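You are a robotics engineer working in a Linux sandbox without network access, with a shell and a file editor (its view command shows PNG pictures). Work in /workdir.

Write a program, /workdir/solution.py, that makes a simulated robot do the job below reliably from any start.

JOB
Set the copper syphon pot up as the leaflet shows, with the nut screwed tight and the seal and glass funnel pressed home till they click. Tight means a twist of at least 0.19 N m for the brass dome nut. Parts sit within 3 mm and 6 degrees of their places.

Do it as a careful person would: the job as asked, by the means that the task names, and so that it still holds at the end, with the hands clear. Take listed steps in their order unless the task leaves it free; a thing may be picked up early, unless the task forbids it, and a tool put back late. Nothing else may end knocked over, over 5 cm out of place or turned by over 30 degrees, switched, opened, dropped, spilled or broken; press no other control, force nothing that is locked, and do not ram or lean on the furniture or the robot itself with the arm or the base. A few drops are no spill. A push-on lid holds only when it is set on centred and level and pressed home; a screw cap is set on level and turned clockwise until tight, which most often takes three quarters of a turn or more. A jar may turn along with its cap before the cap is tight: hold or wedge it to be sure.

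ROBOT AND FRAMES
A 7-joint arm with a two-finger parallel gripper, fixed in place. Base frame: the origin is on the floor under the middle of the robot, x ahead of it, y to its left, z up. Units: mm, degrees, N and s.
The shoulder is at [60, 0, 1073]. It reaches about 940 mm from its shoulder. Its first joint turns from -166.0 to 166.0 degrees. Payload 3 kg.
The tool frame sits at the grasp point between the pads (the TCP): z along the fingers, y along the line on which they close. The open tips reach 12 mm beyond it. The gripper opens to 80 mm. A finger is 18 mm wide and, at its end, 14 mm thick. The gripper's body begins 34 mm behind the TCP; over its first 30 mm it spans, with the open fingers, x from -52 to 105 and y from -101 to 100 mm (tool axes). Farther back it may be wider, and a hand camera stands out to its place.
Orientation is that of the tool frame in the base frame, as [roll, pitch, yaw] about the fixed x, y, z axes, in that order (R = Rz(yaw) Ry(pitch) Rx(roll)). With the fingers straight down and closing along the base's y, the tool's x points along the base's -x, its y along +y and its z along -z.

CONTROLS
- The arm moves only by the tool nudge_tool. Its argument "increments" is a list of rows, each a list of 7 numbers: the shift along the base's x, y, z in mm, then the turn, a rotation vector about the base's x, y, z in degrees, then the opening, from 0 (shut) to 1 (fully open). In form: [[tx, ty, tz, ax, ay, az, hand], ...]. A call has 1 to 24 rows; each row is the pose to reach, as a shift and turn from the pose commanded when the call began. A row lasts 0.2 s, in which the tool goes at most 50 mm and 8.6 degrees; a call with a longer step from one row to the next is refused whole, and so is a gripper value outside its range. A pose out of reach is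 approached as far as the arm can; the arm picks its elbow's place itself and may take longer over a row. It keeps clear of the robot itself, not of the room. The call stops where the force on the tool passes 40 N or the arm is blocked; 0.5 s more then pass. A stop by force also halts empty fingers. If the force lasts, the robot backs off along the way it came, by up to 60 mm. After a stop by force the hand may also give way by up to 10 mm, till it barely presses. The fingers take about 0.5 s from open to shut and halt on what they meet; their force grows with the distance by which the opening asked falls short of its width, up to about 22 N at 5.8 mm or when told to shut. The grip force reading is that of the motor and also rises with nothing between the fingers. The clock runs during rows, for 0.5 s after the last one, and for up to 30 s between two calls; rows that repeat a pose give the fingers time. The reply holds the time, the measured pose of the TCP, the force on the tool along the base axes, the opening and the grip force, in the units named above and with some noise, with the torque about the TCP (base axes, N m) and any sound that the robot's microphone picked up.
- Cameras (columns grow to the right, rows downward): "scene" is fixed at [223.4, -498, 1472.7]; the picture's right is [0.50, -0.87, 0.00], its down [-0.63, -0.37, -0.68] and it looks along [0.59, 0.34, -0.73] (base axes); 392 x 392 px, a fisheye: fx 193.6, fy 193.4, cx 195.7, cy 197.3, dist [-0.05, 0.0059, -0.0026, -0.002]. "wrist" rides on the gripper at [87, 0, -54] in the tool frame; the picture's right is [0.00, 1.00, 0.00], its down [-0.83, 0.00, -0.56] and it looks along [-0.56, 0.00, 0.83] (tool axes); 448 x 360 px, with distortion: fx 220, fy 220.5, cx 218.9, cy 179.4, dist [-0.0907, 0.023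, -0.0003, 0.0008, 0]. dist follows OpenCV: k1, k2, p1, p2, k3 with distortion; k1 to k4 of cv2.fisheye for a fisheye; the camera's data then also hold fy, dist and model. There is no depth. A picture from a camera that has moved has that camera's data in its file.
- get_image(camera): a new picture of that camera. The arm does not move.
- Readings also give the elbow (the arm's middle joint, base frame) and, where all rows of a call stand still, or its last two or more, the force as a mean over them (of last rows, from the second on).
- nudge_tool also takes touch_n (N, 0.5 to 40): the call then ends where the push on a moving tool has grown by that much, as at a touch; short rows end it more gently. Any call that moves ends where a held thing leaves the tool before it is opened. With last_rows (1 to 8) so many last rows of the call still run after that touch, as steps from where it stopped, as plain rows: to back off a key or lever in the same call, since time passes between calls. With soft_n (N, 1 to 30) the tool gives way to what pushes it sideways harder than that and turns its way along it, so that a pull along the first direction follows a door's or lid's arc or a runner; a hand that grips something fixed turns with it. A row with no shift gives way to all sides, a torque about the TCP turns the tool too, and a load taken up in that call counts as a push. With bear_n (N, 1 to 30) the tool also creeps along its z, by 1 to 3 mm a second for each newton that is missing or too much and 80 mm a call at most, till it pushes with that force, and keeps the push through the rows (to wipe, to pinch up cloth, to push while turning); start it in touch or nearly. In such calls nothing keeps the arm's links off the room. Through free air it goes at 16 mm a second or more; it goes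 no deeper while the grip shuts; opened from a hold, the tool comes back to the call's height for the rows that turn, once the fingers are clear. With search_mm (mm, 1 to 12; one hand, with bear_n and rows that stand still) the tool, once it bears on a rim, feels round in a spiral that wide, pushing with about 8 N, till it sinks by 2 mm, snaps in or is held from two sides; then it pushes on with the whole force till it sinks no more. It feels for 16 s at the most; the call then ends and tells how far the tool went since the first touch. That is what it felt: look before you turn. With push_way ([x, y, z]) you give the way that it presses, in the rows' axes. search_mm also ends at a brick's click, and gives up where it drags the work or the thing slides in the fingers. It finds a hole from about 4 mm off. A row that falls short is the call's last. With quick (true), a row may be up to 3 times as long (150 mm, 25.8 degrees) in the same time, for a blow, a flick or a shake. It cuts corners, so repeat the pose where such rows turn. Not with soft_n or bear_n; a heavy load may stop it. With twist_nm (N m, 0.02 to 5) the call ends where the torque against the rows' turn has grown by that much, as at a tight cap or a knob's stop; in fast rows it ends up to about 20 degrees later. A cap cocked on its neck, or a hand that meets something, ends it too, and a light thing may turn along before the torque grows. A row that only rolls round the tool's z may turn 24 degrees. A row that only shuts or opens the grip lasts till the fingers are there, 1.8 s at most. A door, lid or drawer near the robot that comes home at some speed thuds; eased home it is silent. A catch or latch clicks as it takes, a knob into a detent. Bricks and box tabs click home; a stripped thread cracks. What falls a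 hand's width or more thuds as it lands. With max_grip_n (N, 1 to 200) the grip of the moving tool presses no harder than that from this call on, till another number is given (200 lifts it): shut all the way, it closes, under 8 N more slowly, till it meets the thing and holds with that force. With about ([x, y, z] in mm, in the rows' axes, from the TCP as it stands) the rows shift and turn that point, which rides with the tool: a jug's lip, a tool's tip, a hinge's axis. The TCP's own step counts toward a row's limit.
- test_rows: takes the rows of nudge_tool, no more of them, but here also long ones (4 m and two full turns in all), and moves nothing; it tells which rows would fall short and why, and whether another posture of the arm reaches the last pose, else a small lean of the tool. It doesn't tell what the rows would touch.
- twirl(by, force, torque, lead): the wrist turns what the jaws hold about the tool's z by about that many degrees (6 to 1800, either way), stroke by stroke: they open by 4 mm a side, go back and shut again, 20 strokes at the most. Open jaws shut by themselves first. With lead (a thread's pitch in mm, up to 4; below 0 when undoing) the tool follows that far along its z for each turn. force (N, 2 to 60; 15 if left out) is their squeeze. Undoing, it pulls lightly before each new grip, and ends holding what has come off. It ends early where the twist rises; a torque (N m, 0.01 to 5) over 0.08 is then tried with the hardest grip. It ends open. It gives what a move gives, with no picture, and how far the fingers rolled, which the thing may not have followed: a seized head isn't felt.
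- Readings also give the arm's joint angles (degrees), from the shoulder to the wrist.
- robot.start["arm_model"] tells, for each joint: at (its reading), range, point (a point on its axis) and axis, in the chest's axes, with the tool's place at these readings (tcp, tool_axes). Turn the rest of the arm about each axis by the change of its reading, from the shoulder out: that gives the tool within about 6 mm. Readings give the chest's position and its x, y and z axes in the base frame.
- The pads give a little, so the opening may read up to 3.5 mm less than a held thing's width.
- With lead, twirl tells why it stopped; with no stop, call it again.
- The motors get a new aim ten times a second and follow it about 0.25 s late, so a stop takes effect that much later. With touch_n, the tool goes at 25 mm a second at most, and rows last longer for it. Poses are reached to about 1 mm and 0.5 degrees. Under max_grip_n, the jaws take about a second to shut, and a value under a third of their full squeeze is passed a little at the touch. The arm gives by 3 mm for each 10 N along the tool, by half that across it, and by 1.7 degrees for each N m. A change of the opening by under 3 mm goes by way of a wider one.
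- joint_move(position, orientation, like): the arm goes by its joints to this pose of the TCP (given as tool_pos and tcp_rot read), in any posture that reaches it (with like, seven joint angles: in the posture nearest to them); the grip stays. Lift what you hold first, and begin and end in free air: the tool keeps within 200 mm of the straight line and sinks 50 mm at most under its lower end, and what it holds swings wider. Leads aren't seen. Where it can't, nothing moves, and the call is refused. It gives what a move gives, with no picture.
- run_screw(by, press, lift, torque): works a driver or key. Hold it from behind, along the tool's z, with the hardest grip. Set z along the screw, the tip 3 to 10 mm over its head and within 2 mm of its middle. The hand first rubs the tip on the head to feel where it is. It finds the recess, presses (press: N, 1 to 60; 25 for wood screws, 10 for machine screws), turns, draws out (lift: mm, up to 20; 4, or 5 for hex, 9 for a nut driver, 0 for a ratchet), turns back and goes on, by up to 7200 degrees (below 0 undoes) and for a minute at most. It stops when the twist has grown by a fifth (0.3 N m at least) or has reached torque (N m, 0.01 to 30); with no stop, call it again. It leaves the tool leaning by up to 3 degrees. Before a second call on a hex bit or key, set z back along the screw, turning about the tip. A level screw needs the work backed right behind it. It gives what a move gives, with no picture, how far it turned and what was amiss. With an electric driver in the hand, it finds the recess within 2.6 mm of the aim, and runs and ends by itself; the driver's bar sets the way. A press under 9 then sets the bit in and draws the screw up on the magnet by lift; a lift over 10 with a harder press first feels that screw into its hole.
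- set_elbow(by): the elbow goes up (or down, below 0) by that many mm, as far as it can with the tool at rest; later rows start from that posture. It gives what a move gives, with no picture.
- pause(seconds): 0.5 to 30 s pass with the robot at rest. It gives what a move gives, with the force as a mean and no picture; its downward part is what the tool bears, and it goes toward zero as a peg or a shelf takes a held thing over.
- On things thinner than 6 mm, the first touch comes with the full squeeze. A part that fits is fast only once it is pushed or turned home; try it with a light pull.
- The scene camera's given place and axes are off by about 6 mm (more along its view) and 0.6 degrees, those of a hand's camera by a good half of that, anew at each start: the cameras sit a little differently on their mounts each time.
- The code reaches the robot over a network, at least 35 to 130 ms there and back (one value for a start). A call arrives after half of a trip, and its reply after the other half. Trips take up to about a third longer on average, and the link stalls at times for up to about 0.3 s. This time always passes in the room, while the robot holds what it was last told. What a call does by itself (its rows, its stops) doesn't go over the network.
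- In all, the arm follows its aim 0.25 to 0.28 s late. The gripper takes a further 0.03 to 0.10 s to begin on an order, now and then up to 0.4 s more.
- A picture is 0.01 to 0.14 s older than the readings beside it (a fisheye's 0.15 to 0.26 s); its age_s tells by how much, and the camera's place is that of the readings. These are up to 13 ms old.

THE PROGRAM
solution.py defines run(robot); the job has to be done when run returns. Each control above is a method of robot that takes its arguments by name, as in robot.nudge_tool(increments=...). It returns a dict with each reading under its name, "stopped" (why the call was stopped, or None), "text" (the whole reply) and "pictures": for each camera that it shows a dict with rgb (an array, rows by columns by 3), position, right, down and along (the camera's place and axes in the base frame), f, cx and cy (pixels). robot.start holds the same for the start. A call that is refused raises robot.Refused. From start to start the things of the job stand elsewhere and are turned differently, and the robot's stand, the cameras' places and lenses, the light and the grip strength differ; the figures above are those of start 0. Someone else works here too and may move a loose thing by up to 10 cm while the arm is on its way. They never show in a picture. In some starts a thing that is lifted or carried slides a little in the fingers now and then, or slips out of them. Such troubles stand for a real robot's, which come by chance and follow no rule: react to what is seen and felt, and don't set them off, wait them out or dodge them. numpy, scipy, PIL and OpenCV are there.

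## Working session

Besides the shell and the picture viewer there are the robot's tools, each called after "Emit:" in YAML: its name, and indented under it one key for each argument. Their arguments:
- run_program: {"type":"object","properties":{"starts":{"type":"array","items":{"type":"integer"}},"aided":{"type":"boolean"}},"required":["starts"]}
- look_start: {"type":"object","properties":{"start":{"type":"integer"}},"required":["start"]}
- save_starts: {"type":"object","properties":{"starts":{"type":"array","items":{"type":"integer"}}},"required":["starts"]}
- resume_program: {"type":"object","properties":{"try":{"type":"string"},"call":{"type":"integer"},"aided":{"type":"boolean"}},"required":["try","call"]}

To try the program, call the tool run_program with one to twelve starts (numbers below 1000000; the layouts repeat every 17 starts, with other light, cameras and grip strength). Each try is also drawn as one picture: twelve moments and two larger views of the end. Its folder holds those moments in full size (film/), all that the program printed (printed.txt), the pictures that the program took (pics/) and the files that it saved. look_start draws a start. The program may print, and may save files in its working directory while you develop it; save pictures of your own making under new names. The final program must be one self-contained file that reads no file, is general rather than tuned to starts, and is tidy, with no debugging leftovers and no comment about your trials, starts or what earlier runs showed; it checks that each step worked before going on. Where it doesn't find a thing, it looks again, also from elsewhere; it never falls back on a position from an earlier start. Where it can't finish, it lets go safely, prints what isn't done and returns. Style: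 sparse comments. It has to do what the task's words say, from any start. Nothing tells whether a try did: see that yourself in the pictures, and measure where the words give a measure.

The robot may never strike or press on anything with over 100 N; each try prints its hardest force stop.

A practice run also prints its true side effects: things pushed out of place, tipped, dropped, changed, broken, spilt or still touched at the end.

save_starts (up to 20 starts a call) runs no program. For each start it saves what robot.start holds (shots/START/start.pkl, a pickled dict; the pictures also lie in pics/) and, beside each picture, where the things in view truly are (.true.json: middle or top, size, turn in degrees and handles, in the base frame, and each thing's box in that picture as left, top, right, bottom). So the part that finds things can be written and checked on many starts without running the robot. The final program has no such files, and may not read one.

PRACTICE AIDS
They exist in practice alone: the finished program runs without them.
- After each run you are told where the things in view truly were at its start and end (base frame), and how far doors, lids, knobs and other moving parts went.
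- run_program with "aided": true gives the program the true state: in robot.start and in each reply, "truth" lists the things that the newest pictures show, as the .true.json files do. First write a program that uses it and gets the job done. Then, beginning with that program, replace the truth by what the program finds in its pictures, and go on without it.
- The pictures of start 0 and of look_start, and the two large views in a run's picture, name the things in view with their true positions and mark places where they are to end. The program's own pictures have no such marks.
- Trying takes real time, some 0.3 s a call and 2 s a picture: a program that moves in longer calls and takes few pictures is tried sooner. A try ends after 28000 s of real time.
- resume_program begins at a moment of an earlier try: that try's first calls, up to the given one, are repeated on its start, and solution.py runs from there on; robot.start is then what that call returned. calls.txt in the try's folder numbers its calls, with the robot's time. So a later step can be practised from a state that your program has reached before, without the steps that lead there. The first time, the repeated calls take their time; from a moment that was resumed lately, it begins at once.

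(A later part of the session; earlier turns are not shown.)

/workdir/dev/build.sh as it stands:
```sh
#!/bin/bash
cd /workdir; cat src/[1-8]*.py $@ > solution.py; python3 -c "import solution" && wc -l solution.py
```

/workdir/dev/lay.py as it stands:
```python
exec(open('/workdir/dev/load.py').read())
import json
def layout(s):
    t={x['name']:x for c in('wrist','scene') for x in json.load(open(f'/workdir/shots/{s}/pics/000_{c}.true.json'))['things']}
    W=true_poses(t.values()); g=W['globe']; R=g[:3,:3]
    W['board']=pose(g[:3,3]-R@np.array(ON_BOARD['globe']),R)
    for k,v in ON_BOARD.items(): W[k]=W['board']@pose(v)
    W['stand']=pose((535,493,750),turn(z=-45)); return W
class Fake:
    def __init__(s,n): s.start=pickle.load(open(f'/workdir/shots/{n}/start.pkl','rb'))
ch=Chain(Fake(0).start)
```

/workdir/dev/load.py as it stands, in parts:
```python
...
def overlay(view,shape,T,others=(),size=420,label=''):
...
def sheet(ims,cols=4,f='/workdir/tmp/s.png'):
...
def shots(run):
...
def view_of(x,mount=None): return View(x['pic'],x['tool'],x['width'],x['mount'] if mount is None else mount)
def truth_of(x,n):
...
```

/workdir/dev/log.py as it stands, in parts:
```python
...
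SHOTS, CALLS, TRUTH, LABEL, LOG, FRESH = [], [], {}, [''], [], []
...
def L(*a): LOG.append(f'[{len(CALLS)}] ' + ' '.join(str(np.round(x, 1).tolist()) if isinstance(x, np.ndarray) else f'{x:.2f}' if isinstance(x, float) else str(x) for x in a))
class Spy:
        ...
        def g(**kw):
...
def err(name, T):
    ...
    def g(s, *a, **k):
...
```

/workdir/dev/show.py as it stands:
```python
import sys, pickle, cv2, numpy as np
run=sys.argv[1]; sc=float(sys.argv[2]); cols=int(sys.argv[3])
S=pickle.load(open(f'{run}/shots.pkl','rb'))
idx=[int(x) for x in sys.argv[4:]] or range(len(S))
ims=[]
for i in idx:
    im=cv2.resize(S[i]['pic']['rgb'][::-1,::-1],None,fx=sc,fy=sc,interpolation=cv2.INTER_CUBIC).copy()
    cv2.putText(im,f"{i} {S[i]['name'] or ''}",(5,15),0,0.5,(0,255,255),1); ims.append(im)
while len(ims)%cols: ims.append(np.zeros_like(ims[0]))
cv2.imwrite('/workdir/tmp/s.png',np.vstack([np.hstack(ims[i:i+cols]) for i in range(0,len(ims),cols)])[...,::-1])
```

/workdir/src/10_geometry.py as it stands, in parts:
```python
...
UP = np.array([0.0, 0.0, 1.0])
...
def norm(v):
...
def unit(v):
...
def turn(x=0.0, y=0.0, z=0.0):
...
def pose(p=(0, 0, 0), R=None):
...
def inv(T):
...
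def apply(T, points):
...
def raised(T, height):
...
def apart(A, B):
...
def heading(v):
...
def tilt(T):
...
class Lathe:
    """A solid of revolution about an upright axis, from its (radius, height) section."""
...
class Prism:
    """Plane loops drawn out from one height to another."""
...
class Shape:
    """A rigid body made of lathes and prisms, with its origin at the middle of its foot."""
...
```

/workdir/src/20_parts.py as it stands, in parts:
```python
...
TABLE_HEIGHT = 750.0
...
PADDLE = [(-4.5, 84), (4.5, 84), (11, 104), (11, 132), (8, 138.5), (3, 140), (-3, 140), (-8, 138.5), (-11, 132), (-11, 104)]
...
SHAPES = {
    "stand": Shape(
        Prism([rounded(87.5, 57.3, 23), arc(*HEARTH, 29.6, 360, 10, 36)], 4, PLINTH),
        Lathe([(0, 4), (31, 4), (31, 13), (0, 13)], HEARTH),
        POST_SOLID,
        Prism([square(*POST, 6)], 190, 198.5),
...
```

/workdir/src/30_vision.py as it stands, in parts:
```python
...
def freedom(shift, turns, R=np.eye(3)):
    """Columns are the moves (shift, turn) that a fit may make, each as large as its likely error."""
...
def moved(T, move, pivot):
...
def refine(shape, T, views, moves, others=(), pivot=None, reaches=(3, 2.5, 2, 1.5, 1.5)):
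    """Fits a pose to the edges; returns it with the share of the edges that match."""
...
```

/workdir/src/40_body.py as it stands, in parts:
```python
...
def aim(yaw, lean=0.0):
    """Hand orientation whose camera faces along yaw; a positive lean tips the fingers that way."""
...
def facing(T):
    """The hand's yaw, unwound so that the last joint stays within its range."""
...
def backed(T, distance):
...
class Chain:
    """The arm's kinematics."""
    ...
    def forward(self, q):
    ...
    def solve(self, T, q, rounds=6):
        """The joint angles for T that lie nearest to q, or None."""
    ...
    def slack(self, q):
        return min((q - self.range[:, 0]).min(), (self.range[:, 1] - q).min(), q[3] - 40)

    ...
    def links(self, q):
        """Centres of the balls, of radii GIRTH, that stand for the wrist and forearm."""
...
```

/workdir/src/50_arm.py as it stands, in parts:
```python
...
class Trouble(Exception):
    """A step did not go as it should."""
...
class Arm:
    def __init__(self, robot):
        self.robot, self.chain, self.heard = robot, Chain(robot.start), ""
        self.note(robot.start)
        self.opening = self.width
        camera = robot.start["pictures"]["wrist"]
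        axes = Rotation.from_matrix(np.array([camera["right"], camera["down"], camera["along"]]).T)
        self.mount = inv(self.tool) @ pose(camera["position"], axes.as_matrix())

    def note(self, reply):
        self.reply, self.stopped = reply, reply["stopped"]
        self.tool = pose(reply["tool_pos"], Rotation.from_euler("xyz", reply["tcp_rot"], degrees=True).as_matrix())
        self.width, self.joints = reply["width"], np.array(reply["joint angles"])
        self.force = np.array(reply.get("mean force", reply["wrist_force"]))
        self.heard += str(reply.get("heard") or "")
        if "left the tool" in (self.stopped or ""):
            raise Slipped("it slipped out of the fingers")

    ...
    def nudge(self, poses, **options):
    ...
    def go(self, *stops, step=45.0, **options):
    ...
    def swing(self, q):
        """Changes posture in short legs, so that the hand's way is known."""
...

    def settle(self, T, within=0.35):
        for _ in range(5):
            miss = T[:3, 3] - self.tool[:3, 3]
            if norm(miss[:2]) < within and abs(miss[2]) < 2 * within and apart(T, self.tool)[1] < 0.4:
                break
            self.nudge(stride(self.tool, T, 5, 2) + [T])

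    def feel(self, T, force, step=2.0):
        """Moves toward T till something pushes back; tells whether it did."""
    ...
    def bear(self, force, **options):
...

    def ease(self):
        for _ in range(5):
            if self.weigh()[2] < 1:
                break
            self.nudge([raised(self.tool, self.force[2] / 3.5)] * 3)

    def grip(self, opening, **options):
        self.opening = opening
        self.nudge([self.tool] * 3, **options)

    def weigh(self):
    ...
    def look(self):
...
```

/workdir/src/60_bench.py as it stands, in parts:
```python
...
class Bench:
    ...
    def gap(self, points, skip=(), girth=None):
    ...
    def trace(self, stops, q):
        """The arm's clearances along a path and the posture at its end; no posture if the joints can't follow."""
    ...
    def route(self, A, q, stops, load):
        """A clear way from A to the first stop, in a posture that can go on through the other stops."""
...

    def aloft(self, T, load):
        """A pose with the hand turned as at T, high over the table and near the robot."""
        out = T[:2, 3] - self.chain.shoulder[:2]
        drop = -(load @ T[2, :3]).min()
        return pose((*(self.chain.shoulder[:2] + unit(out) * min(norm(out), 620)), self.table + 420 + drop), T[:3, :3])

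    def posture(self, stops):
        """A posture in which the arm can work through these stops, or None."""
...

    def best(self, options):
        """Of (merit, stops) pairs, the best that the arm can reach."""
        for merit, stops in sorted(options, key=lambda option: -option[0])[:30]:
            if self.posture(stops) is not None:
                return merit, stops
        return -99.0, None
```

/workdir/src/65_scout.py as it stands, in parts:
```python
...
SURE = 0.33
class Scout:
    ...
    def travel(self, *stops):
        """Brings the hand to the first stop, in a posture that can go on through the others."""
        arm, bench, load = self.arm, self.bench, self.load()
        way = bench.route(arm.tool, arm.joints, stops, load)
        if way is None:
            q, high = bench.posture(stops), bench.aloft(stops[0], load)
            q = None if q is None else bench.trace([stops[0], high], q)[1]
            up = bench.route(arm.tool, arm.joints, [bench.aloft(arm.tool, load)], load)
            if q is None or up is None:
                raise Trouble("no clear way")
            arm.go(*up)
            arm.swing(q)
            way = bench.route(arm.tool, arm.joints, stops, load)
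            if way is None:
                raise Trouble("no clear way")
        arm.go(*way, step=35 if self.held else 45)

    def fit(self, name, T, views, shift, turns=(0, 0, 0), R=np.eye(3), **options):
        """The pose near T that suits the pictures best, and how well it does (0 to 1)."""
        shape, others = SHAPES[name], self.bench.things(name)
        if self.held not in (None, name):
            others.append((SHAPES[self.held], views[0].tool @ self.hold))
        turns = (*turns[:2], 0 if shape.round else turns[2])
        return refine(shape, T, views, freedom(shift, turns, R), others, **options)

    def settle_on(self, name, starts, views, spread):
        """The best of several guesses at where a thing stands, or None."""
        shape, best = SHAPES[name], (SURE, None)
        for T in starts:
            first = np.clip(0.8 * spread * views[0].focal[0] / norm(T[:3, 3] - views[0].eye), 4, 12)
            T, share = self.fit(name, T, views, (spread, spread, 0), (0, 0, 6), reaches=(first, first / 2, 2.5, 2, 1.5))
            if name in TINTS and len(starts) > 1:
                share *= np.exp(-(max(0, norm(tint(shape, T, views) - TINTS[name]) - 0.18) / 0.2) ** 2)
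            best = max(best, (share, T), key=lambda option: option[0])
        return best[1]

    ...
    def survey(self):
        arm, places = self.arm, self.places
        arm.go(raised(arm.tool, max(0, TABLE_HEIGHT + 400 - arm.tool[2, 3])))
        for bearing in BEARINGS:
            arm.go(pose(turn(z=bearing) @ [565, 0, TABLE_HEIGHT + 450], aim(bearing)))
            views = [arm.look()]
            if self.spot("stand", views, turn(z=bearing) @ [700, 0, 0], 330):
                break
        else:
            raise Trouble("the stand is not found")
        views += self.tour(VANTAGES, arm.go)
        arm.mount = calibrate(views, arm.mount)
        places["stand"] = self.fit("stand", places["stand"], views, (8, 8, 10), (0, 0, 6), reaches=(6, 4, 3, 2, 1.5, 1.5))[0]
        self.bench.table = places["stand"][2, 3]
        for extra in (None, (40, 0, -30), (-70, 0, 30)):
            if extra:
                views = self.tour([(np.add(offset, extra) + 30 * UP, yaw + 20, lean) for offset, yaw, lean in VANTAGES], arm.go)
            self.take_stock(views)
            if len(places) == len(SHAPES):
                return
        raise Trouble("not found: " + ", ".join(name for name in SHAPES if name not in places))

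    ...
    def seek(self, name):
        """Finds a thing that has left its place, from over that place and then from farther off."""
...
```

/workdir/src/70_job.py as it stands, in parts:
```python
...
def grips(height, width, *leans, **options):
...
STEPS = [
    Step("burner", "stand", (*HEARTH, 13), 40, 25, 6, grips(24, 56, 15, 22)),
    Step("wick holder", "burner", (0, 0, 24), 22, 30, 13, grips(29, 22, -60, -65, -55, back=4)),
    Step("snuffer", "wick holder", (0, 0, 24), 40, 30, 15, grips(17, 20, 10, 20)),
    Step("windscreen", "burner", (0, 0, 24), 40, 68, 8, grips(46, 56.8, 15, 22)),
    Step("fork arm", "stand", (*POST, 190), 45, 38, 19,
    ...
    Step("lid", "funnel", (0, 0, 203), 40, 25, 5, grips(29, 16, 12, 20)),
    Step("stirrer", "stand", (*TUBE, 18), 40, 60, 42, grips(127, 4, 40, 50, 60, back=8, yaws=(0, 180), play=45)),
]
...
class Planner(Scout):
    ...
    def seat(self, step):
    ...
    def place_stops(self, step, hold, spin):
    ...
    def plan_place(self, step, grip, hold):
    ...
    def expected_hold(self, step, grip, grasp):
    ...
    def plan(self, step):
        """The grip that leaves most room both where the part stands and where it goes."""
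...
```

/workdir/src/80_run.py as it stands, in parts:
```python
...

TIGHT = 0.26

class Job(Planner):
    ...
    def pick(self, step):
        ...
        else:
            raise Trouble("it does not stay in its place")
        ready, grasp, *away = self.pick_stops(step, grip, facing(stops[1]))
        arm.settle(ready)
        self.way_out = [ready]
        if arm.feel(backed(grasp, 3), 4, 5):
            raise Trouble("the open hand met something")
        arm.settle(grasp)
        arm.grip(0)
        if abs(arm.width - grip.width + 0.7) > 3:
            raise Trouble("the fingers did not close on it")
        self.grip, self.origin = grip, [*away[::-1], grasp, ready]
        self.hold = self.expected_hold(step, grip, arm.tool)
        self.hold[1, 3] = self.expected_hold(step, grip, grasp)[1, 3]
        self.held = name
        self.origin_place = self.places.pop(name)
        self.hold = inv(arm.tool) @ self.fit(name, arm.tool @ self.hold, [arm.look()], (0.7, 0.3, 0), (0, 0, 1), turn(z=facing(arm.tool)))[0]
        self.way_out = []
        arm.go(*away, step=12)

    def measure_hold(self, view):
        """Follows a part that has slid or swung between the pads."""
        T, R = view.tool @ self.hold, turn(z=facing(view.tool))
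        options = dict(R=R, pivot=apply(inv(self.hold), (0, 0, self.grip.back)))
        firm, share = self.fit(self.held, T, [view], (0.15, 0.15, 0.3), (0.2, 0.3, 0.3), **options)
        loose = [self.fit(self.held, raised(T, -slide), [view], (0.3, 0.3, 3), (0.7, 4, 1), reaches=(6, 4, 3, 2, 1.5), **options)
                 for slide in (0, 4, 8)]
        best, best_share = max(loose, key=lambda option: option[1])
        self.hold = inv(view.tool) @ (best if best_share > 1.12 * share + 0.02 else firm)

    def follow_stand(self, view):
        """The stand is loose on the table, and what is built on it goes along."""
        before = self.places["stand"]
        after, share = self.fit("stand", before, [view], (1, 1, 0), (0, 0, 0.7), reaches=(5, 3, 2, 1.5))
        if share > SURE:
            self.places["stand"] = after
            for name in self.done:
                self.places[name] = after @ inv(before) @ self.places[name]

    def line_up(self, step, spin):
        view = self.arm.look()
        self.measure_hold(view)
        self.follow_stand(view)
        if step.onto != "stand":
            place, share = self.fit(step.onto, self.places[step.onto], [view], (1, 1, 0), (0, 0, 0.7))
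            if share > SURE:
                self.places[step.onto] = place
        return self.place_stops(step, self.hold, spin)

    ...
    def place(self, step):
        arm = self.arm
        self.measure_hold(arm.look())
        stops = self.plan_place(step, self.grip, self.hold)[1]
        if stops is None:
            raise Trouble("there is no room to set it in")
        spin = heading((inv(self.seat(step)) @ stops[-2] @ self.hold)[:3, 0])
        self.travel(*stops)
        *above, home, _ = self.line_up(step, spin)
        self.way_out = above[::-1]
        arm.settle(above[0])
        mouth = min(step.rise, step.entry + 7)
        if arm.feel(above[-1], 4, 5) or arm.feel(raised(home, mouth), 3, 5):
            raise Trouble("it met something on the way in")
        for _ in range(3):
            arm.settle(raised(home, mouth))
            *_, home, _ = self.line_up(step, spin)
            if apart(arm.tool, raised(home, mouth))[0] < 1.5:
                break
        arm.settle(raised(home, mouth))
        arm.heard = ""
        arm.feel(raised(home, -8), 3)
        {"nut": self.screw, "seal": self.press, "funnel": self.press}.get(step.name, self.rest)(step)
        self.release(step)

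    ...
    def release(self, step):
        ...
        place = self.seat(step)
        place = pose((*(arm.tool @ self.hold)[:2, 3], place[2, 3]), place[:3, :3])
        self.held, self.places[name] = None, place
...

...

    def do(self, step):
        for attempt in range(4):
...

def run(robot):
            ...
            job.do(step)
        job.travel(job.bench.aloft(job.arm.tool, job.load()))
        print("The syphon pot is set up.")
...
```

```bash
cd /workdir && cat >> dev/lay.py <<'E'
def job_at(run,shot=None,call=None):
    S=shots(run); x=S[shot]; C=pickle.load(open(f'/workdir/runs/{run}/calls.pkl','rb')); s=int(run.split('start')[1])
    j=Job(Fake(s%17)); j.places.update(x['places']); j.held,j.hold=x['held'],x['hold']; j.bench.table=j.places['stand'][2,3]; j.arm.mount=x['mount']
    r=[c[3] for c in C[:call or x['call']] if 'tool_pos' in c[3]][-1]; j.arm.note(r); j.arm.opening=0 if j.held else j.arm.width
    return j
def why(j,stops):
    b,load,A,q=j.bench,j.load(),j.arm.tool,j.arm.joints
    print('from',A[:3,3].round(),round(facing(A)),q.round(),'to',[T[:3,3].round() for T in stops],round(facing(stops[0])),'gaps',round(b.gap(apply(A,load)),1),round(b.gap(apply(stops[0],load)),1))
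    print(' direct',b.route(A,q,stops,load) is not None); q1=b.posture(stops); high=b.aloft(stops[0],load); q2=b.trace([stops[0],high],q1)[1]
    print(' q',q1.round(),'high',high[:3,3].round(),None if q2 is None else q2.round(),'up',b.aloft(A,load)[:3,3].round(),b.route(A,q,[b.aloft(A,load)],load) is not None, 'down',q2 is not None and b.route(high,q2,stops,load) is not None)
E
python3 - <<'E'
exec(open('/workdir/dev/lay.py').read())
j=job_at('023_start3',14); st=STEPS[1]; m,stops=j.plan_place(st,st.grips[0],j.hold); why(j,stops)
j=job_at('023_start4',11,78); m,g,stops=j.plan(st); j.arm.opening=g.wide; print(m,g.lean); why(j,stops)
C=pickle.load(open('/workdir/runs/023_start4/calls.pkl','rb')); print([(c[0][:3],c[3].get('tool_pos'),np.round(c[3].get('joint angles',0)).tolist()) for c in C[70:78:2]])
E
```

```text
from [323. 661. 845.] 235 [  26.   52.   46.  107. -148.   38.  -56.] to [array([546., 476., 848.]), array([546., 476., 818.]), array([518., 438., 845.])] 234 gaps 52.1 15.4
 direct False
 q [ 87.  46. -44. 113. 154.  36.  48.] high [ 503.  434. 1201.] None up [ 289.  576. 1201.] True down False
10.241320589696343 -60
from [ 340.  552. 1196.] 253 [ 86.  -7. -16. 127.  70.   1. 108.] to [array([376., 624., 827.]), array([396., 691., 787.]), array([396., 691., 809.]), array([379., 633., 844.])] 253 gaps 60.0 22.7
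 direct False
 q [ 90.  44. -28. 106. 155.  31.  37.] high [ 340.  553. 1196.] [ 91.  -7. -20. 127.  70.   0. 107.] up [ 340.  552. 1196.] True down False
[('pau', [561.6, 473.7, 841.5], [1.0, 61.0, 54.0, 84.0, -36.0, 63.0, -99.0]), ('nud', [509.3, 424.6, 1184.0], [-15.0, 35.0, 76.0, 80.0, -19.0, 92.0, -99.0]), ('joi', [334.3, 614.5, 1105.1], [28.0, 18.0, 37.0, 99.0, 16.0, 56.0, -16.0]), ('joi', [312.0, 618.4, 1177.7], [59.0, 1.0, 10.0, 118.0, 51.0, 18.0, 67.0])]
```

```bash
cd /workdir && python3 - <<'E'
p='src/60_bench.py'; s=open(p).read()
a=s.index("    def aloft(self"); b=s.index("    def best(self")
s=s[:a]+'''    def perches(self, T, load):
        """Poses with the hand turned as at T, high over the table."""
        out, drop = T[:2, 3] - self.chain.shoulder[:2], -(load @ T[2, :3]).min()
        for height, radius in itertools.product((400, 330, 260, 470), (min(norm(out), 620), 540, 690, 460)):
            yield pose((*(self.chain.shoulder[:2] + unit(out) * radius), self.table + height + drop), T[:3, :3])

    def postures(self, stops):
        """The postures in which the arm can work through these stops."""
        for q in self.chain.postures(stops[0]):
            gaps, end = self.trace(stops, q)
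            if gaps.min() > 20 and min(self.chain.slack(q), self.chain.slack(end)) > 8:
                yield q

    def can_swing(self, q, goal, load):
        return all(self.gap(apply(self.chain.forward(leg)[0], load)) > 45 and self.gap(self.chain.links(leg), girth=Chain.GIRTH) > 35
                   for leg in np.linspace(q, goal, int(abs(goal - q).max() / 6) + 2))

    def change_posture(self, A, q, stops, load):
        """A way up from A, and a posture to swing into there that leads down to the stops."""
        ups = ((self.route(A, q, [T], load), T) for T in self.perches(A, load))
        ups = [(way, self.trace([A, *way], q)[1]) for way, _ in itertools.islice(filter(lambda up: up[0], ups), 4)]
        for goal in self.postures(stops):
            for T in self.perches(stops[0], load):
                high = self.trace([stops[0], T], goal)[1]
                if high is not None and self.chain.slack(high) > 12:
                    way = next((way for way, up in ups if self.can_swing(up, high, load)), None)
                    if way and self.route(T, high, stops, load):
                        return way, high
        raise Trouble("no clear way")

'''+s[b:]
s=s.replace("if self.posture(stops) is not None:","if next(self.postures(stops), None) is not None:")
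s=s.replace('''        ups = ((self.route(A, q, [T], load), T) for T in self.perches(A, load))
        ups = [(way, self.trace([A, *way], q)[1]) for way, _ in itertools.islice(filter(lambda up: up[0], ups), 4)]''','''        ways = filter(None, (self.route(A, q, [T], load) for T in self.perches(A, load)))
        ups = [(way, self.trace([A, *way], q)[1]) for way in itertools.islice(ways, 4)]''')
open(p,'w').write(s)
p='src/65_scout.py'; s=open(p).read()
a=s.index("        way = bench.route(arm.tool"); b=s.index("    def fit(self")
s=s[:a]+'''        for _ in range(3):
            way = bench.route(arm.tool, arm.joints, stops, load)
            if way:
                return arm.go(*way, step=35 if self.held else 45)
            way, posture = bench.change_posture(arm.tool, arm.joints, stops, load)
            arm.go(*way)
            arm.swing(posture)
        raise Trouble("no clear way")

'''+s[b:]
open(p,'w').write(s)
p='src/80_run.py'; s=open(p).read()
s=s.replace("job.travel(job.bench.aloft(job.arm.tool, job.load()))","job.travel(next(job.bench.perches(job.arm.tool, job.load())))")
open(p,'w').write(s)
p='dev/lay.py'; s=open(p).read()
a=s.index("    print(' direct'")
s=s[:a]+'''    t=time.time(); d=b.route(A,q,stops,load); print(' direct',d is not None)
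    if d is None:
        way,high=b.change_posture(A,q,stops,load); print(' up',way[-1][:3,3].round(),'swing to',high.round(),j.arm.chain.forward(high)[0][:3,3].round(),f'{time.time()-t:.0f}s')
'''
open(p,'w').write(s)
E
python3 - <<'E'
exec(open('/workdir/dev/lay.py').read())
print(ch.range.T)
j=job_at('023_start3',14); st=STEPS[1]; m,stops=j.plan_place(st,st.grips[0],j.hold); why(j,stops)
j=job_at('023_start4',11,78); m,g,stops=j.plan(st); j.arm.opening=g.wide; print(m,g.lean); why(j,stops)
j=job_at('023_start4',11,70); m,g,stops=j.plan(st); j.arm.opening=g.wide; print(m,g.lean); why(j,stops)
E
python3 dev/show.py runs/023_start9 0.8 5 26 28 29 36 37 38 39 40 41 42
```

```text
[[-164.  -99. -164.    6. -164.  -33. -209.]
 [ 164.   99.  164.  174.  164.  179.  119.]]
from [323. 661. 845.] 235 [  26.   52.   46.  107. -148.   38.  -56.] to [array([546., 476., 848.]), array([546., 476., 818.]), array([518., 438., 845.])] 234 gaps 52.1 15.4
 direct False
 up [ 289.  576. 1181.] swing to [ 99.  -8. -45. 126.  75.  -3. 100.] [ 503.  434. 1181.] 2s
10.241320589696343 -60
from [ 340.  552. 1196.] 253 [ 86.  -7. -16. 127.  70.   1. 108.] to [array([376., 624., 827.]), array([396., 691., 787.]), array([396., 691., 809.]), array([379., 633., 844.])] 253 gaps 60.0 22.7
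 direct False
 up [ 340.  552. 1176.] swing to [119. -23. -41. 130. 111. -14.  59.] [ 304.  482. 1176.] 3s
10.241320589696343 -60
from [562. 474. 841.] 157 [  1.  61.  54.  84. -36.  63. -99.] to [array([376., 624., 827.]), array([396., 691., 787.]), array([396., 691., 809.]), array([379., 633., 844.])] 253 gaps 31.0 22.7
 direct False
 up [ 511.  426. 1164.] swing to [119. -23. -41. 130. 111. -14.  59.] [ 304.  482. 1176.] 6s
```

```bash
cd /workdir && sed -i 's/(self.range\[:, 1\] - q).min(), q\[3\] - 40)/(self.range[:, 1] - q).min(), q[3] - 40, abs(q[5]) - 5)/' src/40_body.py && cat > dev/t_plan.py <<'E'
exec(open('/workdir/dev/lay.py').read())
for s in map(int,sys.argv[1:]):
    t=time.time(); j=Job(Fake(s)); j.places.update(layout(s)); W=j.places; arm=j.arm; out=[]
    arm.tool=pose((480,470,1120),aim(235)); arm.joints=ch.solve(arm.tool,np.array([55,13,-8,94,2,73,-188.]),30)
    def go(*stops,**k):
        q=j.bench.trace([arm.tool,*stops],arm.joints)[1]
        if q is None: raise Trouble('go')
        arm.tool,arm.joints=stops[-1],q
    def swing(q): arm.joints=q; arm.tool=ch.forward(q)[0]; out.append('S')
    arm.go,arm.swing=go,swing
    try:
        for st in STEPS:
            m,g,stops=j.plan(st); arm.opening=arm.width=g.wide; j.travel(*stops); go(*stops[1:]); out.append(f'{st.name[:3]}{m:.0f}')
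            j.hold=j.expected_hold(st,g,stops[1]); j.held=st.name; del W[st.name]; arm.opening=arm.width=g.width
            m,stops=j.plan_place(st,g,j.hold); j.travel(*stops); go(*stops[1:]); j.held=None; W[st.name]=j.seat(st)
    except Trouble as e: out.append(f'FAIL {st.name} {e}')
    print(s,f'{time.time()-t:.0f}s',*out,flush=True)
E
(python3 dev/t_plan.py 0 1 2 3 4 5 6 7 8 > tmp/a.txt 2>&1 &  python3 dev/t_plan.py 9 10 11 12 13 14 15 16 > tmp/b.txt 2>&1; wait); cat tmp/a.txt tmp/b.txt
```

```text
0 72s bur16 wic8 S S snu17 win17 for18 nut17 glo14 sea18 fun18 fil14 lid18 sti13
1 86s bur16 S wic9 S S snu17 win17 for17 nut18 glo17 sea18 fun18 fil14 S lid11 sti14
2 78s bur7 wic10 S S snu17 win17 for18 nut18 glo17 sea18 fun18 fil14 S lid14 sti14
3 55s bur16 wic10 S S snu17 win17 for18 nut18 glo18 sea18 fun17 fil14 lid18 sti13
4 54s bur16 S wic10 S snu17 win17 for18 nut18 glo15 sea18 fun18 fil14 lid18 sti15
5 50s bur16 wic8 S S snu17 win17 for17 nut18 glo17 sea18 fun17 fil14 lid18 sti13
6 52s bur16 S wic10 S S snu17 win17 for18 nut18 glo18 sea18 fun18 fil14 lid18 sti14
7 60s bur16 S wic10 S S snu17 win17 for18 nut18 glo18 sea17 fun18 fil14 lid17 sti13
8 49s bur16 wic5 S S snu17 win17 for18 nut16 glo17 sea18 fun17 fil14 lid18 sti13
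9 12s bur16 S FAIL wick holder no clear way
10 63s bur16 S wic10 S S snu17 win17 for17 nut18 glo17 sea18 fun18 fil14 lid18 sti11
11 65s bur16 wic9 S S snu17 win17 for18 nut18 glo17 sea18 fun18 fil14 S lid18 sti14
12 61s bur16 S wic10 S S snu17 win17 for18 nut18 glo18 sea18 fun18 fil14 lid18 sti13
13 46s bur16 wic8 S S snu17 win17 for17 nut18 glo18 sea18 fun18 fil14 lid18 sti14
14 55s bur16 wic10 S S snu17 win17 for17 nut18 glo17 sea18 fun18 fil14 lid18 sti14 S
15 63s bur16 S wic10 S S snu17 win17 for18 nut18 glo17 sea18 fun16 fil14 lid18 sti13
16 61s bur16 S wic10 S S snu17 win17 for16 nut18 glo18 sea18 fun18 fil14 lid18 S sti14
```

View /workdir/tmp/s.png

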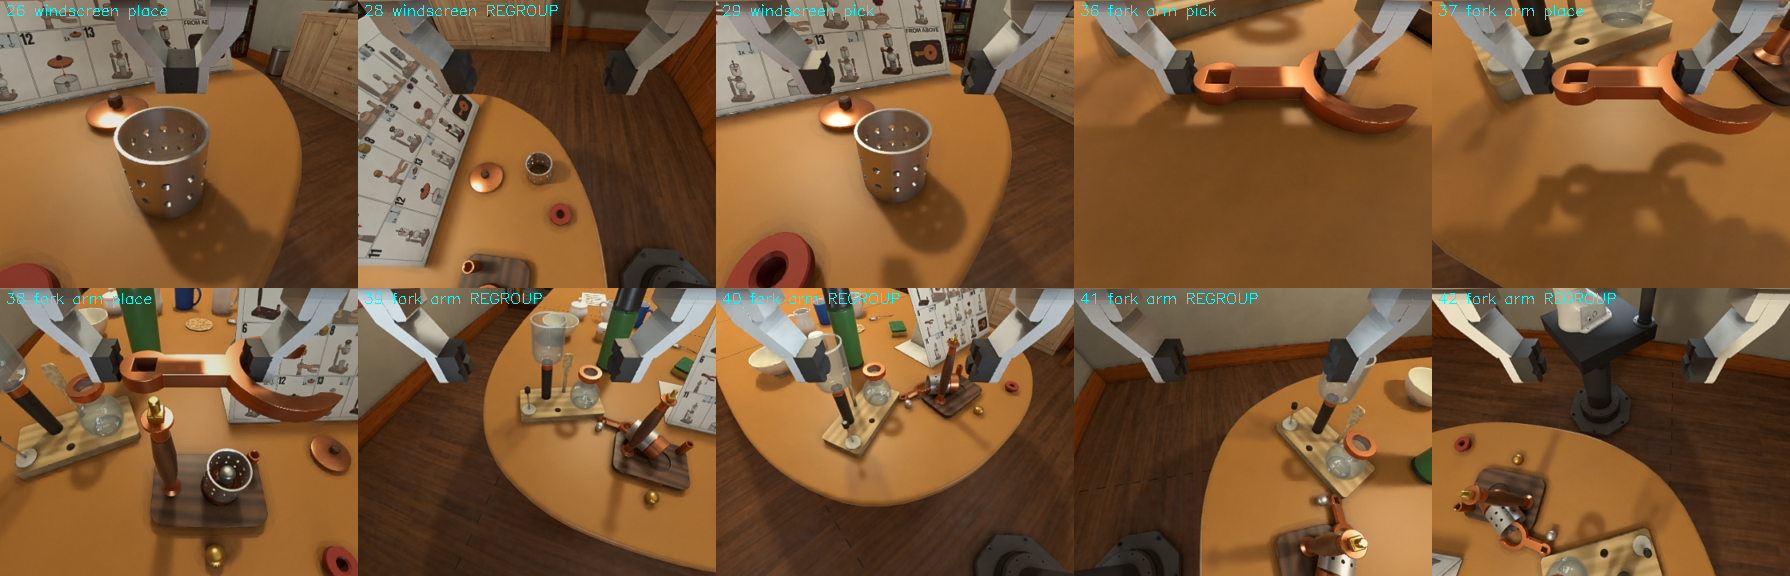

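```bash
cd /workdir && python3 - <<'E'
exec(open('/workdir/dev/lay.py').read())
C=pickle.load(open('/workdir/runs/023_start9/calls.pkl','rb'))
for i in list(range(157,161))+list(range(222,236)):
    n,l,kw,r=C[i]
    if n!='get_image': print(i+1,n[:3],r['time_s'],r['tool_pos'][2],r['width'],r['grip_force'],end=' | ')
ims=[]
for run,idx in (('023_start8',(81,82,83,85)),('023_start6',(73,75,77,78))):
    S=shots(run)
    for i in idx:
        x=S[i]; v=view_of(x); T=x['tool']@x['hold'] if x['held'] else x['places']['stirrer']
        ims.append(overlay(v,SHAPES['stirrer'],T,size=380,label=f"{i} {x['name']} tilt {x['truth']['stirrer']['tilt']} w{x['width']}"))
sheet(ims,4)
E
```

```text
158 nud 273.5 836.7 46.3 0.0 | 159 pau 274.9 836.7 0.0 18.2 | 161 nud 276.5 836.7 0.0 18.0 | 223 pau 360.3 764.1 67.5 23.4 | 225 nud 362.2 809.4 67.5 22.8 | 226 pau 363.6 808.9 67.5 23.3 | 228 nud 368.7 992.4 67.5 22.8 | 229 pau 370.1 992.4 67.5 23.1 | 231 nud 371.4 991.9 67.5 23.0 | 232 nud 372.4 991.6 67.5 23.2 | 233 nud 373.4 992.2 67.5 22.6 | 234 nud 374.4 992.0 67.5 22.7 | 235 nud 375.4 991.5 67.5 23.0 | 236 nud 376.9 980.4 0.0 17.7 | 
```

View /workdir/tmp/s.png

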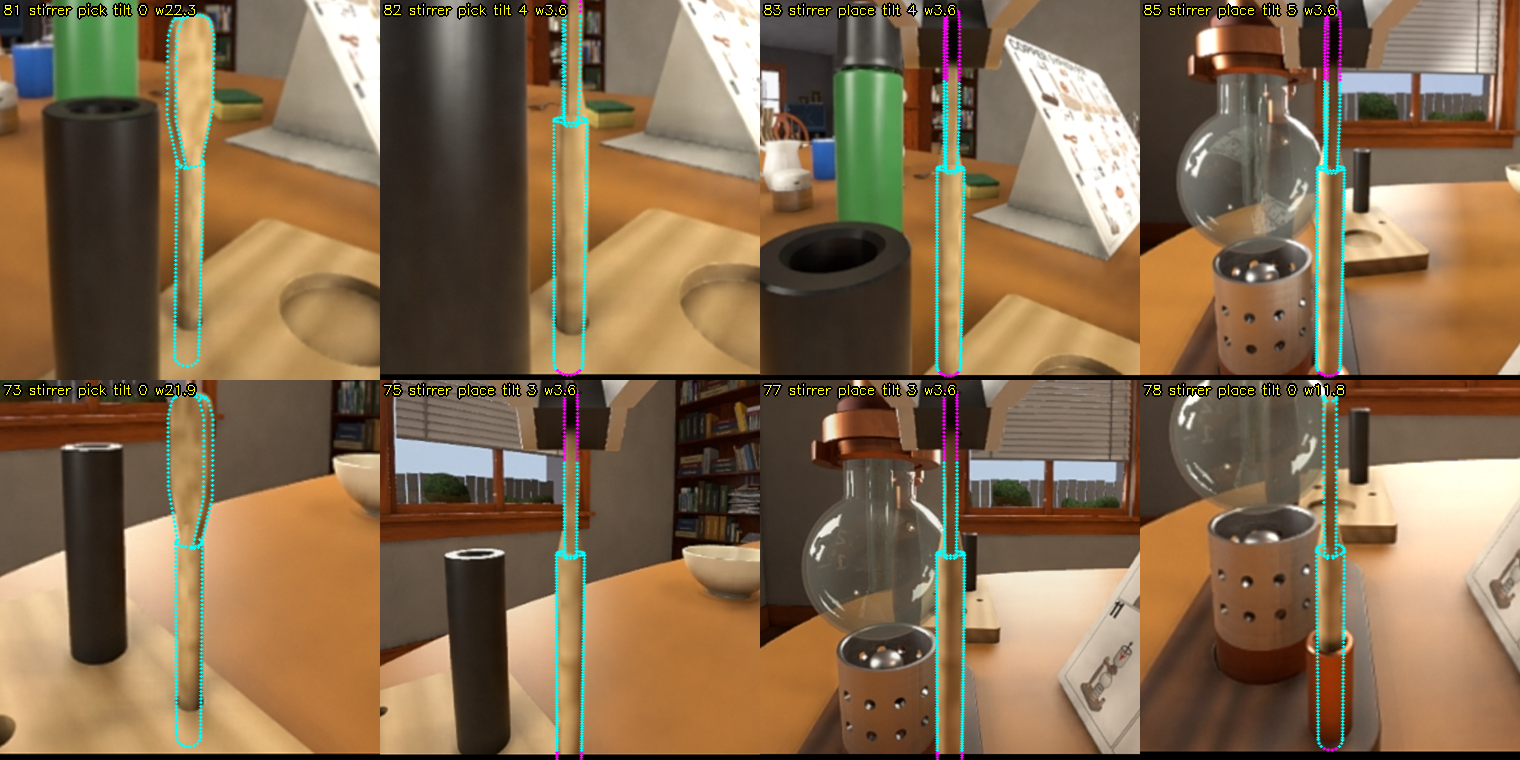

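```bash
cd /workdir && python3 - <<'E'
exec(open('/workdir/dev/lay.py').read())
data=[]
for run in ('023_start8','023_start6','023_start2'):
    S=shots(run)
    for i,x in enumerate(S):
        if x['name'].startswith('stirrer') and truth_of(x,'stirrer') is not None and (x['held'] or x['truth']['stirrer']['tilt']==0) and 'REG' not in x['name']: data.append((run[-1],i,x,view_of(x)))
for r,top,w in ((5,85,2),(4.8,85,1.8),(4.8,84,1.8),(4.6,84,1.8),(4.8,86,1.8)):
    sh=Shape(Lathe([(0, 0), (r, 0), (r, top), (0, top)]), Prism([PADDLE], -w, w, axes=(0, 2, 1))); out=[]; Q=[]
    for run,i,x,v in data:
        t=x['truth']['stirrer']; oth=[(SHAPES[n],T) for n,T in x['places'].items() if n!='stirrer']; R=turn(z=facing(x['tool']))
        if x['held']:
            T=x['tool']@x['hold']; F,q=refine(sh,T,[v],freedom((1,.5,1),(.7,4,1),R),oth,pivot=np.zeros(3))
        else: F,q=refine(sh,truth_of(x,'stirrer'),[v],freedom((3,3,0),(0,0,3)),oth)
        e=(apply(F,sh.middle)-t['centre'])@R; out.append((e[0],tilt(F)-t['tilt'],bool(x['held']))); Q.append(q)
    o=np.array(out); print(r,top,w,'q',np.mean(Q).round(3),'held dx',o[o[:,2]>0,0].round(1)[::2],'dtilt',o[o[:,2]>0,1].round(1)[::2],'free dx',o[o[:,2]==0,0].round(1))
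E
```

```text
5 85 2 q 0.619 held dx [-2.6 -0.8 -1.9 -1.5  0.5 -0.8 -1.3  1.3  1.2  0.2] dtilt [-2.8 -2.9 -2.1 -1.5 -2.2 -2.6  0.4  1.8  0.4  0.6] free dx [ 1.1  0.4  2.8  0.9 -0.2  0.9 -0.5 -1.1]
4.8 85 1.8 q 0.601 held dx [-7.2 -5.1 -6.4 -5.8 -3.4 -4.8 -2.9 -2.5  0.  -4.8] dtilt [-1.5 -3.7 -2.4 -3.2 -0.8  0.5  1.3  0.8  0.5  4.5] free dx [ 0.  -1.   1.1 -0.7 -1.3 -1.5 -0.8 -2.2]
4.8 84 1.8 q 0.602 held dx [-6.9 -5.1 -6.4 -5.8 -3.4 -4.8 -2.9 -2.8  0.9 -5. ] dtilt [-1.8 -3.7 -2.4 -3.2 -0.8  0.5  1.3  1.1  0.3  4.7] free dx [ 0.2 -0.7  1.1 -0.4 -1.1 -1.5 -0.8 -2.7]
4.6 84 1.8 q 0.566 held dx [-10.2  -8.3  -9.3  -9.2  -6.3  -7.4  -7.5  -6.7  -0.2  -7.4] dtilt [ 0.8 -0.9 -0.2 -0.5  1.5  2.5  4.8  3.9  0.7  6.5] free dx [-0.1 -1.   0.5 -1.5 -1.5 -2.7 -0.8 -2.7]
4.8 86 1.8 q 0.603 held dx [-7.1 -5.2 -6.3 -5.7 -3.3 -4.7 -3.  -2.6  0.8 -4.9] dtilt [-1.7 -3.7 -2.5 -3.2 -0.9  0.4  1.4  0.9  0.2  4.6] free dx [ 0.  -1.1  1.2 -0.7 -2.  -1.3 -0.8 -2.4]
```

```bash
cd /workdir && python3 - <<'E'
p='src/50_arm.py'; s=open(p).read()
s=s.replace('''        self.robot, self.chain, self.heard = robot, Chain(robot.start), ""
''','''        self.robot, self.chain = robot, Chain(robot.start)
        self.holding, self.clicks = False, 0
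''')
s=s.replace('''        self.heard += str(reply.get("heard") or "")
        if "left the tool" in (self.stopped or ""):
            raise''','''        sounds = str(reply.get("heard"))
        self.clicks += sounds.count("snap") + sounds.count("click") - sounds.count("pop")
        if self.holding and self.width < 1.5:
            self.holding = False
            raise''')
s=s.replace('''    def settle(self, T, within=0.35):
        for _ in range(5):''','''    def settle(self, T, within=0.4):
        for _ in range(4):''')
s=s.replace('''    def ease(self):
        for _ in range(5):
            if self.weigh()[2] < 1:
                break
            self.nudge([raised(self.tool, self.force[2] / 3.5)] * 3)
''','''    def ease(self):
        for _ in range(5):
            if self.force[2] < 1.5:
                break
            self.nudge([raised(self.tool, self.force[2] / 3)] * 3)

    def roll(self, degrees, rows, **options):
        self.nudge([pose(self.tool[:3, 3], turn(z=degrees * (k + 1) / rows) @ self.tool[:3, :3]) for k in range(rows)], **options)
''')
open(p,'w').write(s)

p='src/65_scout.py'; s=open(p).read()
s=s.replace('''    def settle_on(self''','''    def fit_level(self, name, T, views, spread, spin, **options):
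        """Fits a thing whose height is known. One level look tells too little about how far off it is."""
        sight = unit(apply(T, SHAPES[name].middle) - views[0].eye)
        depth = spread if len(views) > 1 or sight[2] < -0.45 else 0.1
        return self.fit(name, T, views, (depth, spread, 0), (0, 0, spin), turn(z=heading(sight)), **options)

    def settle_on(self''')
s=s.replace("self.fit(name, T, views, (spread, spread, 0), (0, 0, 6), reaches","self.fit_level(name, T, views, spread, 6, reaches")
s=s.replace('''        self.bench.table = places["stand"][2, 3]
''','''        if abs(places["stand"][2, 3] - TABLE_HEIGHT) > 2.5:
            self.bench.table = places["stand"][2, 3]
        places["stand"][2, 3] = self.bench.table
''')
open(p,'w').write(s)

p='src/70_job.py'; s=open(p).read()
s=s.replace("grips(127, 4, 40, 50, 60,","grips(120, 4, 40, 50, 60,")
open(p,'w').write(s)

p='src/80_run.py'; s=open(p).read()
a=s.index("        arm.grip(0)\n"); b=s.index("    def do(self")
s=s[:a]+'''        arm.grip(0)
        if grip.play:  # The first squeeze turns the paddle flat, and tips it.
            arm.grip(grip.width + 10)
            arm.grip(0)
        if abs(arm.width - grip.width + 0.7) > 3:
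            raise Trouble("the fingers did not close on it")
        self.grip, self.origin = grip, [*away[::-1], grasp, ready]
        self.hold = self.expected_hold(step, grip, arm.tool)
        self.hold[1, 3] = self.expected_hold(step, grip, grasp)[1, 3]
        self.held, self.origin_place, arm.holding = name, self.places.pop(name), True
        view = arm.look()
        self.hold = inv(view.tool) @ self.fit_level(name, view.tool @ self.hold, [view], 0.7, 1)[0]
        self.way_out = []
        arm.go(*away, step=12)

    def measure_hold(self, view):
        """Follows a part that has slid or swung between the pads."""
        T = view.tool @ self.hold
        options = dict(R=turn(z=facing(view.tool)), pivot=apply(inv(self.hold), (0, 0, self.grip.back)))
        share = self.fit(self.held, T, [view], (0.1, 0.1, 0.1), (0.1, 0.1, 0.1), reaches=(1.5, 1.5), **options)[1]
        for shift, turns in (((0.05, 0.15, 3), (0, 0, 0)), ((0.3, 0.3, 3), (0.7, 4, 1))):
            fits = [self.fit(self.held, raised(T, -slide), [view], shift, turns, reaches=(6, 4, 3, 2, 1.5), **options)
                    for slide in (0, 4, 8)]
            best, best_share = max(fits, key=lambda option: option[1])
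            if best_share > max(1.13 * share + 0.02, 0.25):
                self.hold, share = inv(view.tool) @ best, best_share

    def follow_stand(self, view):
        """The stand is loose on the table, and what is built on it goes along."""
        before = self.places["stand"]
        after, share = self.fit_level("stand", before, [view], 1, 0.7, reaches=(5, 3, 2, 1.5))
        if share > SURE:
            self.places["stand"] = after
            for name in self.done:
                self.places[name] = after @ inv(before) @ self.places[name]

    def line_up(self, step, spin):
        view = self.arm.look()
        self.measure_hold(view)
        self.follow_stand(view)
        if step.onto != "stand":
            place, share = self.fit_level(step.onto, self.places[step.onto], [view], 1, 0.7)
            if share > SURE:
                self.places[step.onto] = place
        return self.place_stops(step, self.hold, spin)[:-1]

    def shortfall(self, step):
        """How far the held part is above its seat."""
        return (self.arm.tool @ self.hold)[2, 3] - self.seat(step)[2, 3]

    def place(self, step):
        arm = self.arm
        stops = self.plan_place(step, self.grip, self.hold)[1]
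        if stops is None:
            raise Trouble("there is no room to set it in")
        spin = heading((inv(self.seat(step)) @ stops[-2] @ self.hold)[:3, 0])
        self.travel(*stops)
        *above, home = self.line_up(step, spin)
        self.way_out = above[::-1]
        mouth = min(step.rise, step.entry + 7)
        if len(above) > 1 or step.rise - mouth > 15:
            arm.settle(above[0], 0.8)
            if arm.feel(above[-1], 4, 5) or arm.feel(raised(home, mouth), 3, 5):
                raise Trouble("it met something on the way in")
            home = self.line_up(step, spin)[-1]
        arm.settle(raised(home, mouth))
        # A hard touch on the funnel would pop it out of its seal.
        force, pace = (2, 0.7) if step.onto == "funnel" else (3, 2)
        arm.feel(raised(home, -8), force, pace)
        {"nut": self.screw, "seal": self.press, "funnel": self.press}.get(step.name, self.rest)(step)
        self.release(step)

    def reach_depth(self, step, depth):
        arm = self.arm
        if self.shortfall(step) > depth - 1:
            self.measure_hold(arm.look())
        if self.shortfall(step) > depth - 0.7:
            arm.bear(3)
        if self.shortfall(step) > depth and step.onto != "funnel":
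            arm.bear(6, search_mm=3)
        if self.shortfall(step) > depth:
            raise Trouble("it does not go in")

    def rest(self, step):
        self.reach_depth(step, 2)
        if step.onto == "funnel":
            self.click_home()

    def press(self, step):
        self.reach_depth(step, 9)
        self.click_home(step.name)

    def click_home(self, *more):
        """Presses till the seal and the funnel have clicked, giving way to what holds the part askew."""
        arm, wanted = self.arm, len({"seal", "funnel"} & {*self.done, *more})
        for force in (5, 5, 5, 7, 7, 7, 10, 10, 13):
            if arm.clicks >= wanted:
                return
            arm.bear(force)
            if arm.clicks < wanted:
                twist = np.array(arm.reply["moment"]) * [1, 1, 0]
                foot = (arm.tool @ self.hold)[:3, 3] + UP * {"seal": 11, "funnel": 98}.get(self.held, 0)
                move = np.r_[np.clip(arm.force[:2] / 3, -0.5, 0.5), 0, np.clip(8 * twist, -0.8, 0.8)]
                arm.nudge([raised(moved(arm.tool, move, foot), force / 4)] * 2)
        if arm.clicks < wanted:
            raise Trouble("it does not click home")

    def screw(self, step):
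        arm = self.arm
        self.reach_depth(step, 8.7)
        arm.bear(5)
        arm.roll(-120, 8, bear_n=6)
        arm.ease()
        arm.holding = False
        while self.shortfall(step) > 0 and "torque" not in (arm.stopped or ""):
            arm.note(self.robot.twirl(by=min(1700, 360 * (self.shortfall(step) + 0.5) / PITCH), force=20, torque=TIGHT, lead=PITCH))
        arm.opening = arm.width
        self.tighten()

    def tighten(self):
        pass

    def release(self, step):
        arm, name = self.arm, step.name
        arm.ease()
        place = self.seat(step)
        place = pose((*(arm.tool @ self.hold)[:2, 3], place[2, 3]), (place @ pose(R=turn(z=180 * (name == "stirrer")))) [:3, :3])
        self.held, self.places[name], arm.holding = None, place, False
        arm.grip(min(80, self.grip.width + 8))
        arm.go(backed(arm.tool, 55), step=15)
        self.way_out = []
        view = arm.look()
        self.follow_stand(view)
        if name == "fork arm":
            return
        if name == "nut":
            self.places["fork arm"] = self.fit("fork arm", self.places["fork arm"], [view], (0.3, 0.3, 0), (0, 0, 2), pivot=np.zeros(3))[0]
        place, share = self.fit_level(name, place, [view], 1, 10)
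        if share < SURE or apart(place, self.seat(step))[0] > 3:
            raise Trouble("it does not sit in its place")
        self.places[name] = place

    def regroup(self, step, trouble):
        arm = self.arm
        if isinstance(trouble, Slipped) and self.held:
            self.places[self.held], self.held = self.origin_place, None
        if not self.held:
            arm.grip(max(arm.opening, self.grip.wide if self.grip else 0))
        way, self.way_out = self.way_out, []
        if way:
            arm.go(*way, step=12)
        if not self.held:
            self.seek(step.name)

'''+s[b:]
s=s.replace("TIGHT = 0.26","TIGHT, PITCH = 0.26, 1.25")
s=s.replace(''', (place @ pose(R=turn(z=180 * (name == "stirrer")))) [:3, :3])''',", place[:3, :3])")
open(p,'w').write(s)
E
cat > dev/e6.py <<'E'

STEPS[:] = [s for s in STEPS if s.name in ('fork arm', 'nut', 'globe', 'seal', 'funnel', 'lid', 'stirrer')]
def tighten(self):
    arm = self.arm; arm.look(); L('before', err('stand', self.places['stand']), TRUTH['nut']['yaw'], TRUTH['fork arm']['yaw'], 'q7', arm.joints[6])
    arm.roll(arm.joints[6] + 20, 16); arm.grip(0); L('gripped', arm.reply['grip_force'], arm.width)
    arm.roll(-48, 24, twist_nm=0.22); L('TW', arm.stopped and arm.stopped[:60], arm.reply['moment'], facing(arm.tool)); arm.weigh(); L('TW pause', arm.reply['moment'], facing(arm.tool))
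    out = []
    for k in range(8):
        arm.roll(-2, 2); out.append((round(facing(arm.tool), 1), arm.reply['moment'][2]))
    L('TW curve', out); arm.grip(36); arm.look(); L('TW after', err('stand', self.places['stand']), TRUTH['nut']['yaw'], TRUTH['fork arm']['yaw'])
Job.tighten = tighten
E
dev/build.sh dev/log.py dev/e6.py; python3 - <<'E'
exec(open('/workdir/dev/lay.py').read())
j=Job(Fake(9)); j.places.update(layout(9)); st=STEPS[1]; j.places['burner']=j.seat(STEPS[0]); m,g,stops=j.plan(st); j.arm.opening=j.arm.width=g.wide; load=j.load(); b=j.bench
print(m,g.lean,[T[:3,3].round() for T in stops],facing(stops[0]),b.gap(apply(stops[0],load)))
for goal in b.postures(stops):
    print(goal.round(),[(T[:3,3].round().tolist(),None if h is None else round(ch.slack(h))) for T in list(b.perches(stops[0],load))[::3] for h in [b.trace([stops[0],T],goal)[1]]])
E
```

```text
1407 solution.py
7.84321185720766 -60 [array([382., 649., 827.]), array([406., 714., 787.]), array([406., 714., 809.]), array([385., 657., 844.])] 250.17221429543986 26.499030010960343
[103.  54. -42. 101. 156.  31.  53.] [([336.0, 555.0, 1176.0], None), ([265.0, 412.0, 1176.0], None), ([367.0, 618.0, 1106.0], 3), ([300.0, 484.0, 1036.0], None), ([336.0, 555.0, 1246.0], None), ([265.0, 412.0, 1246.0], None)]
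```

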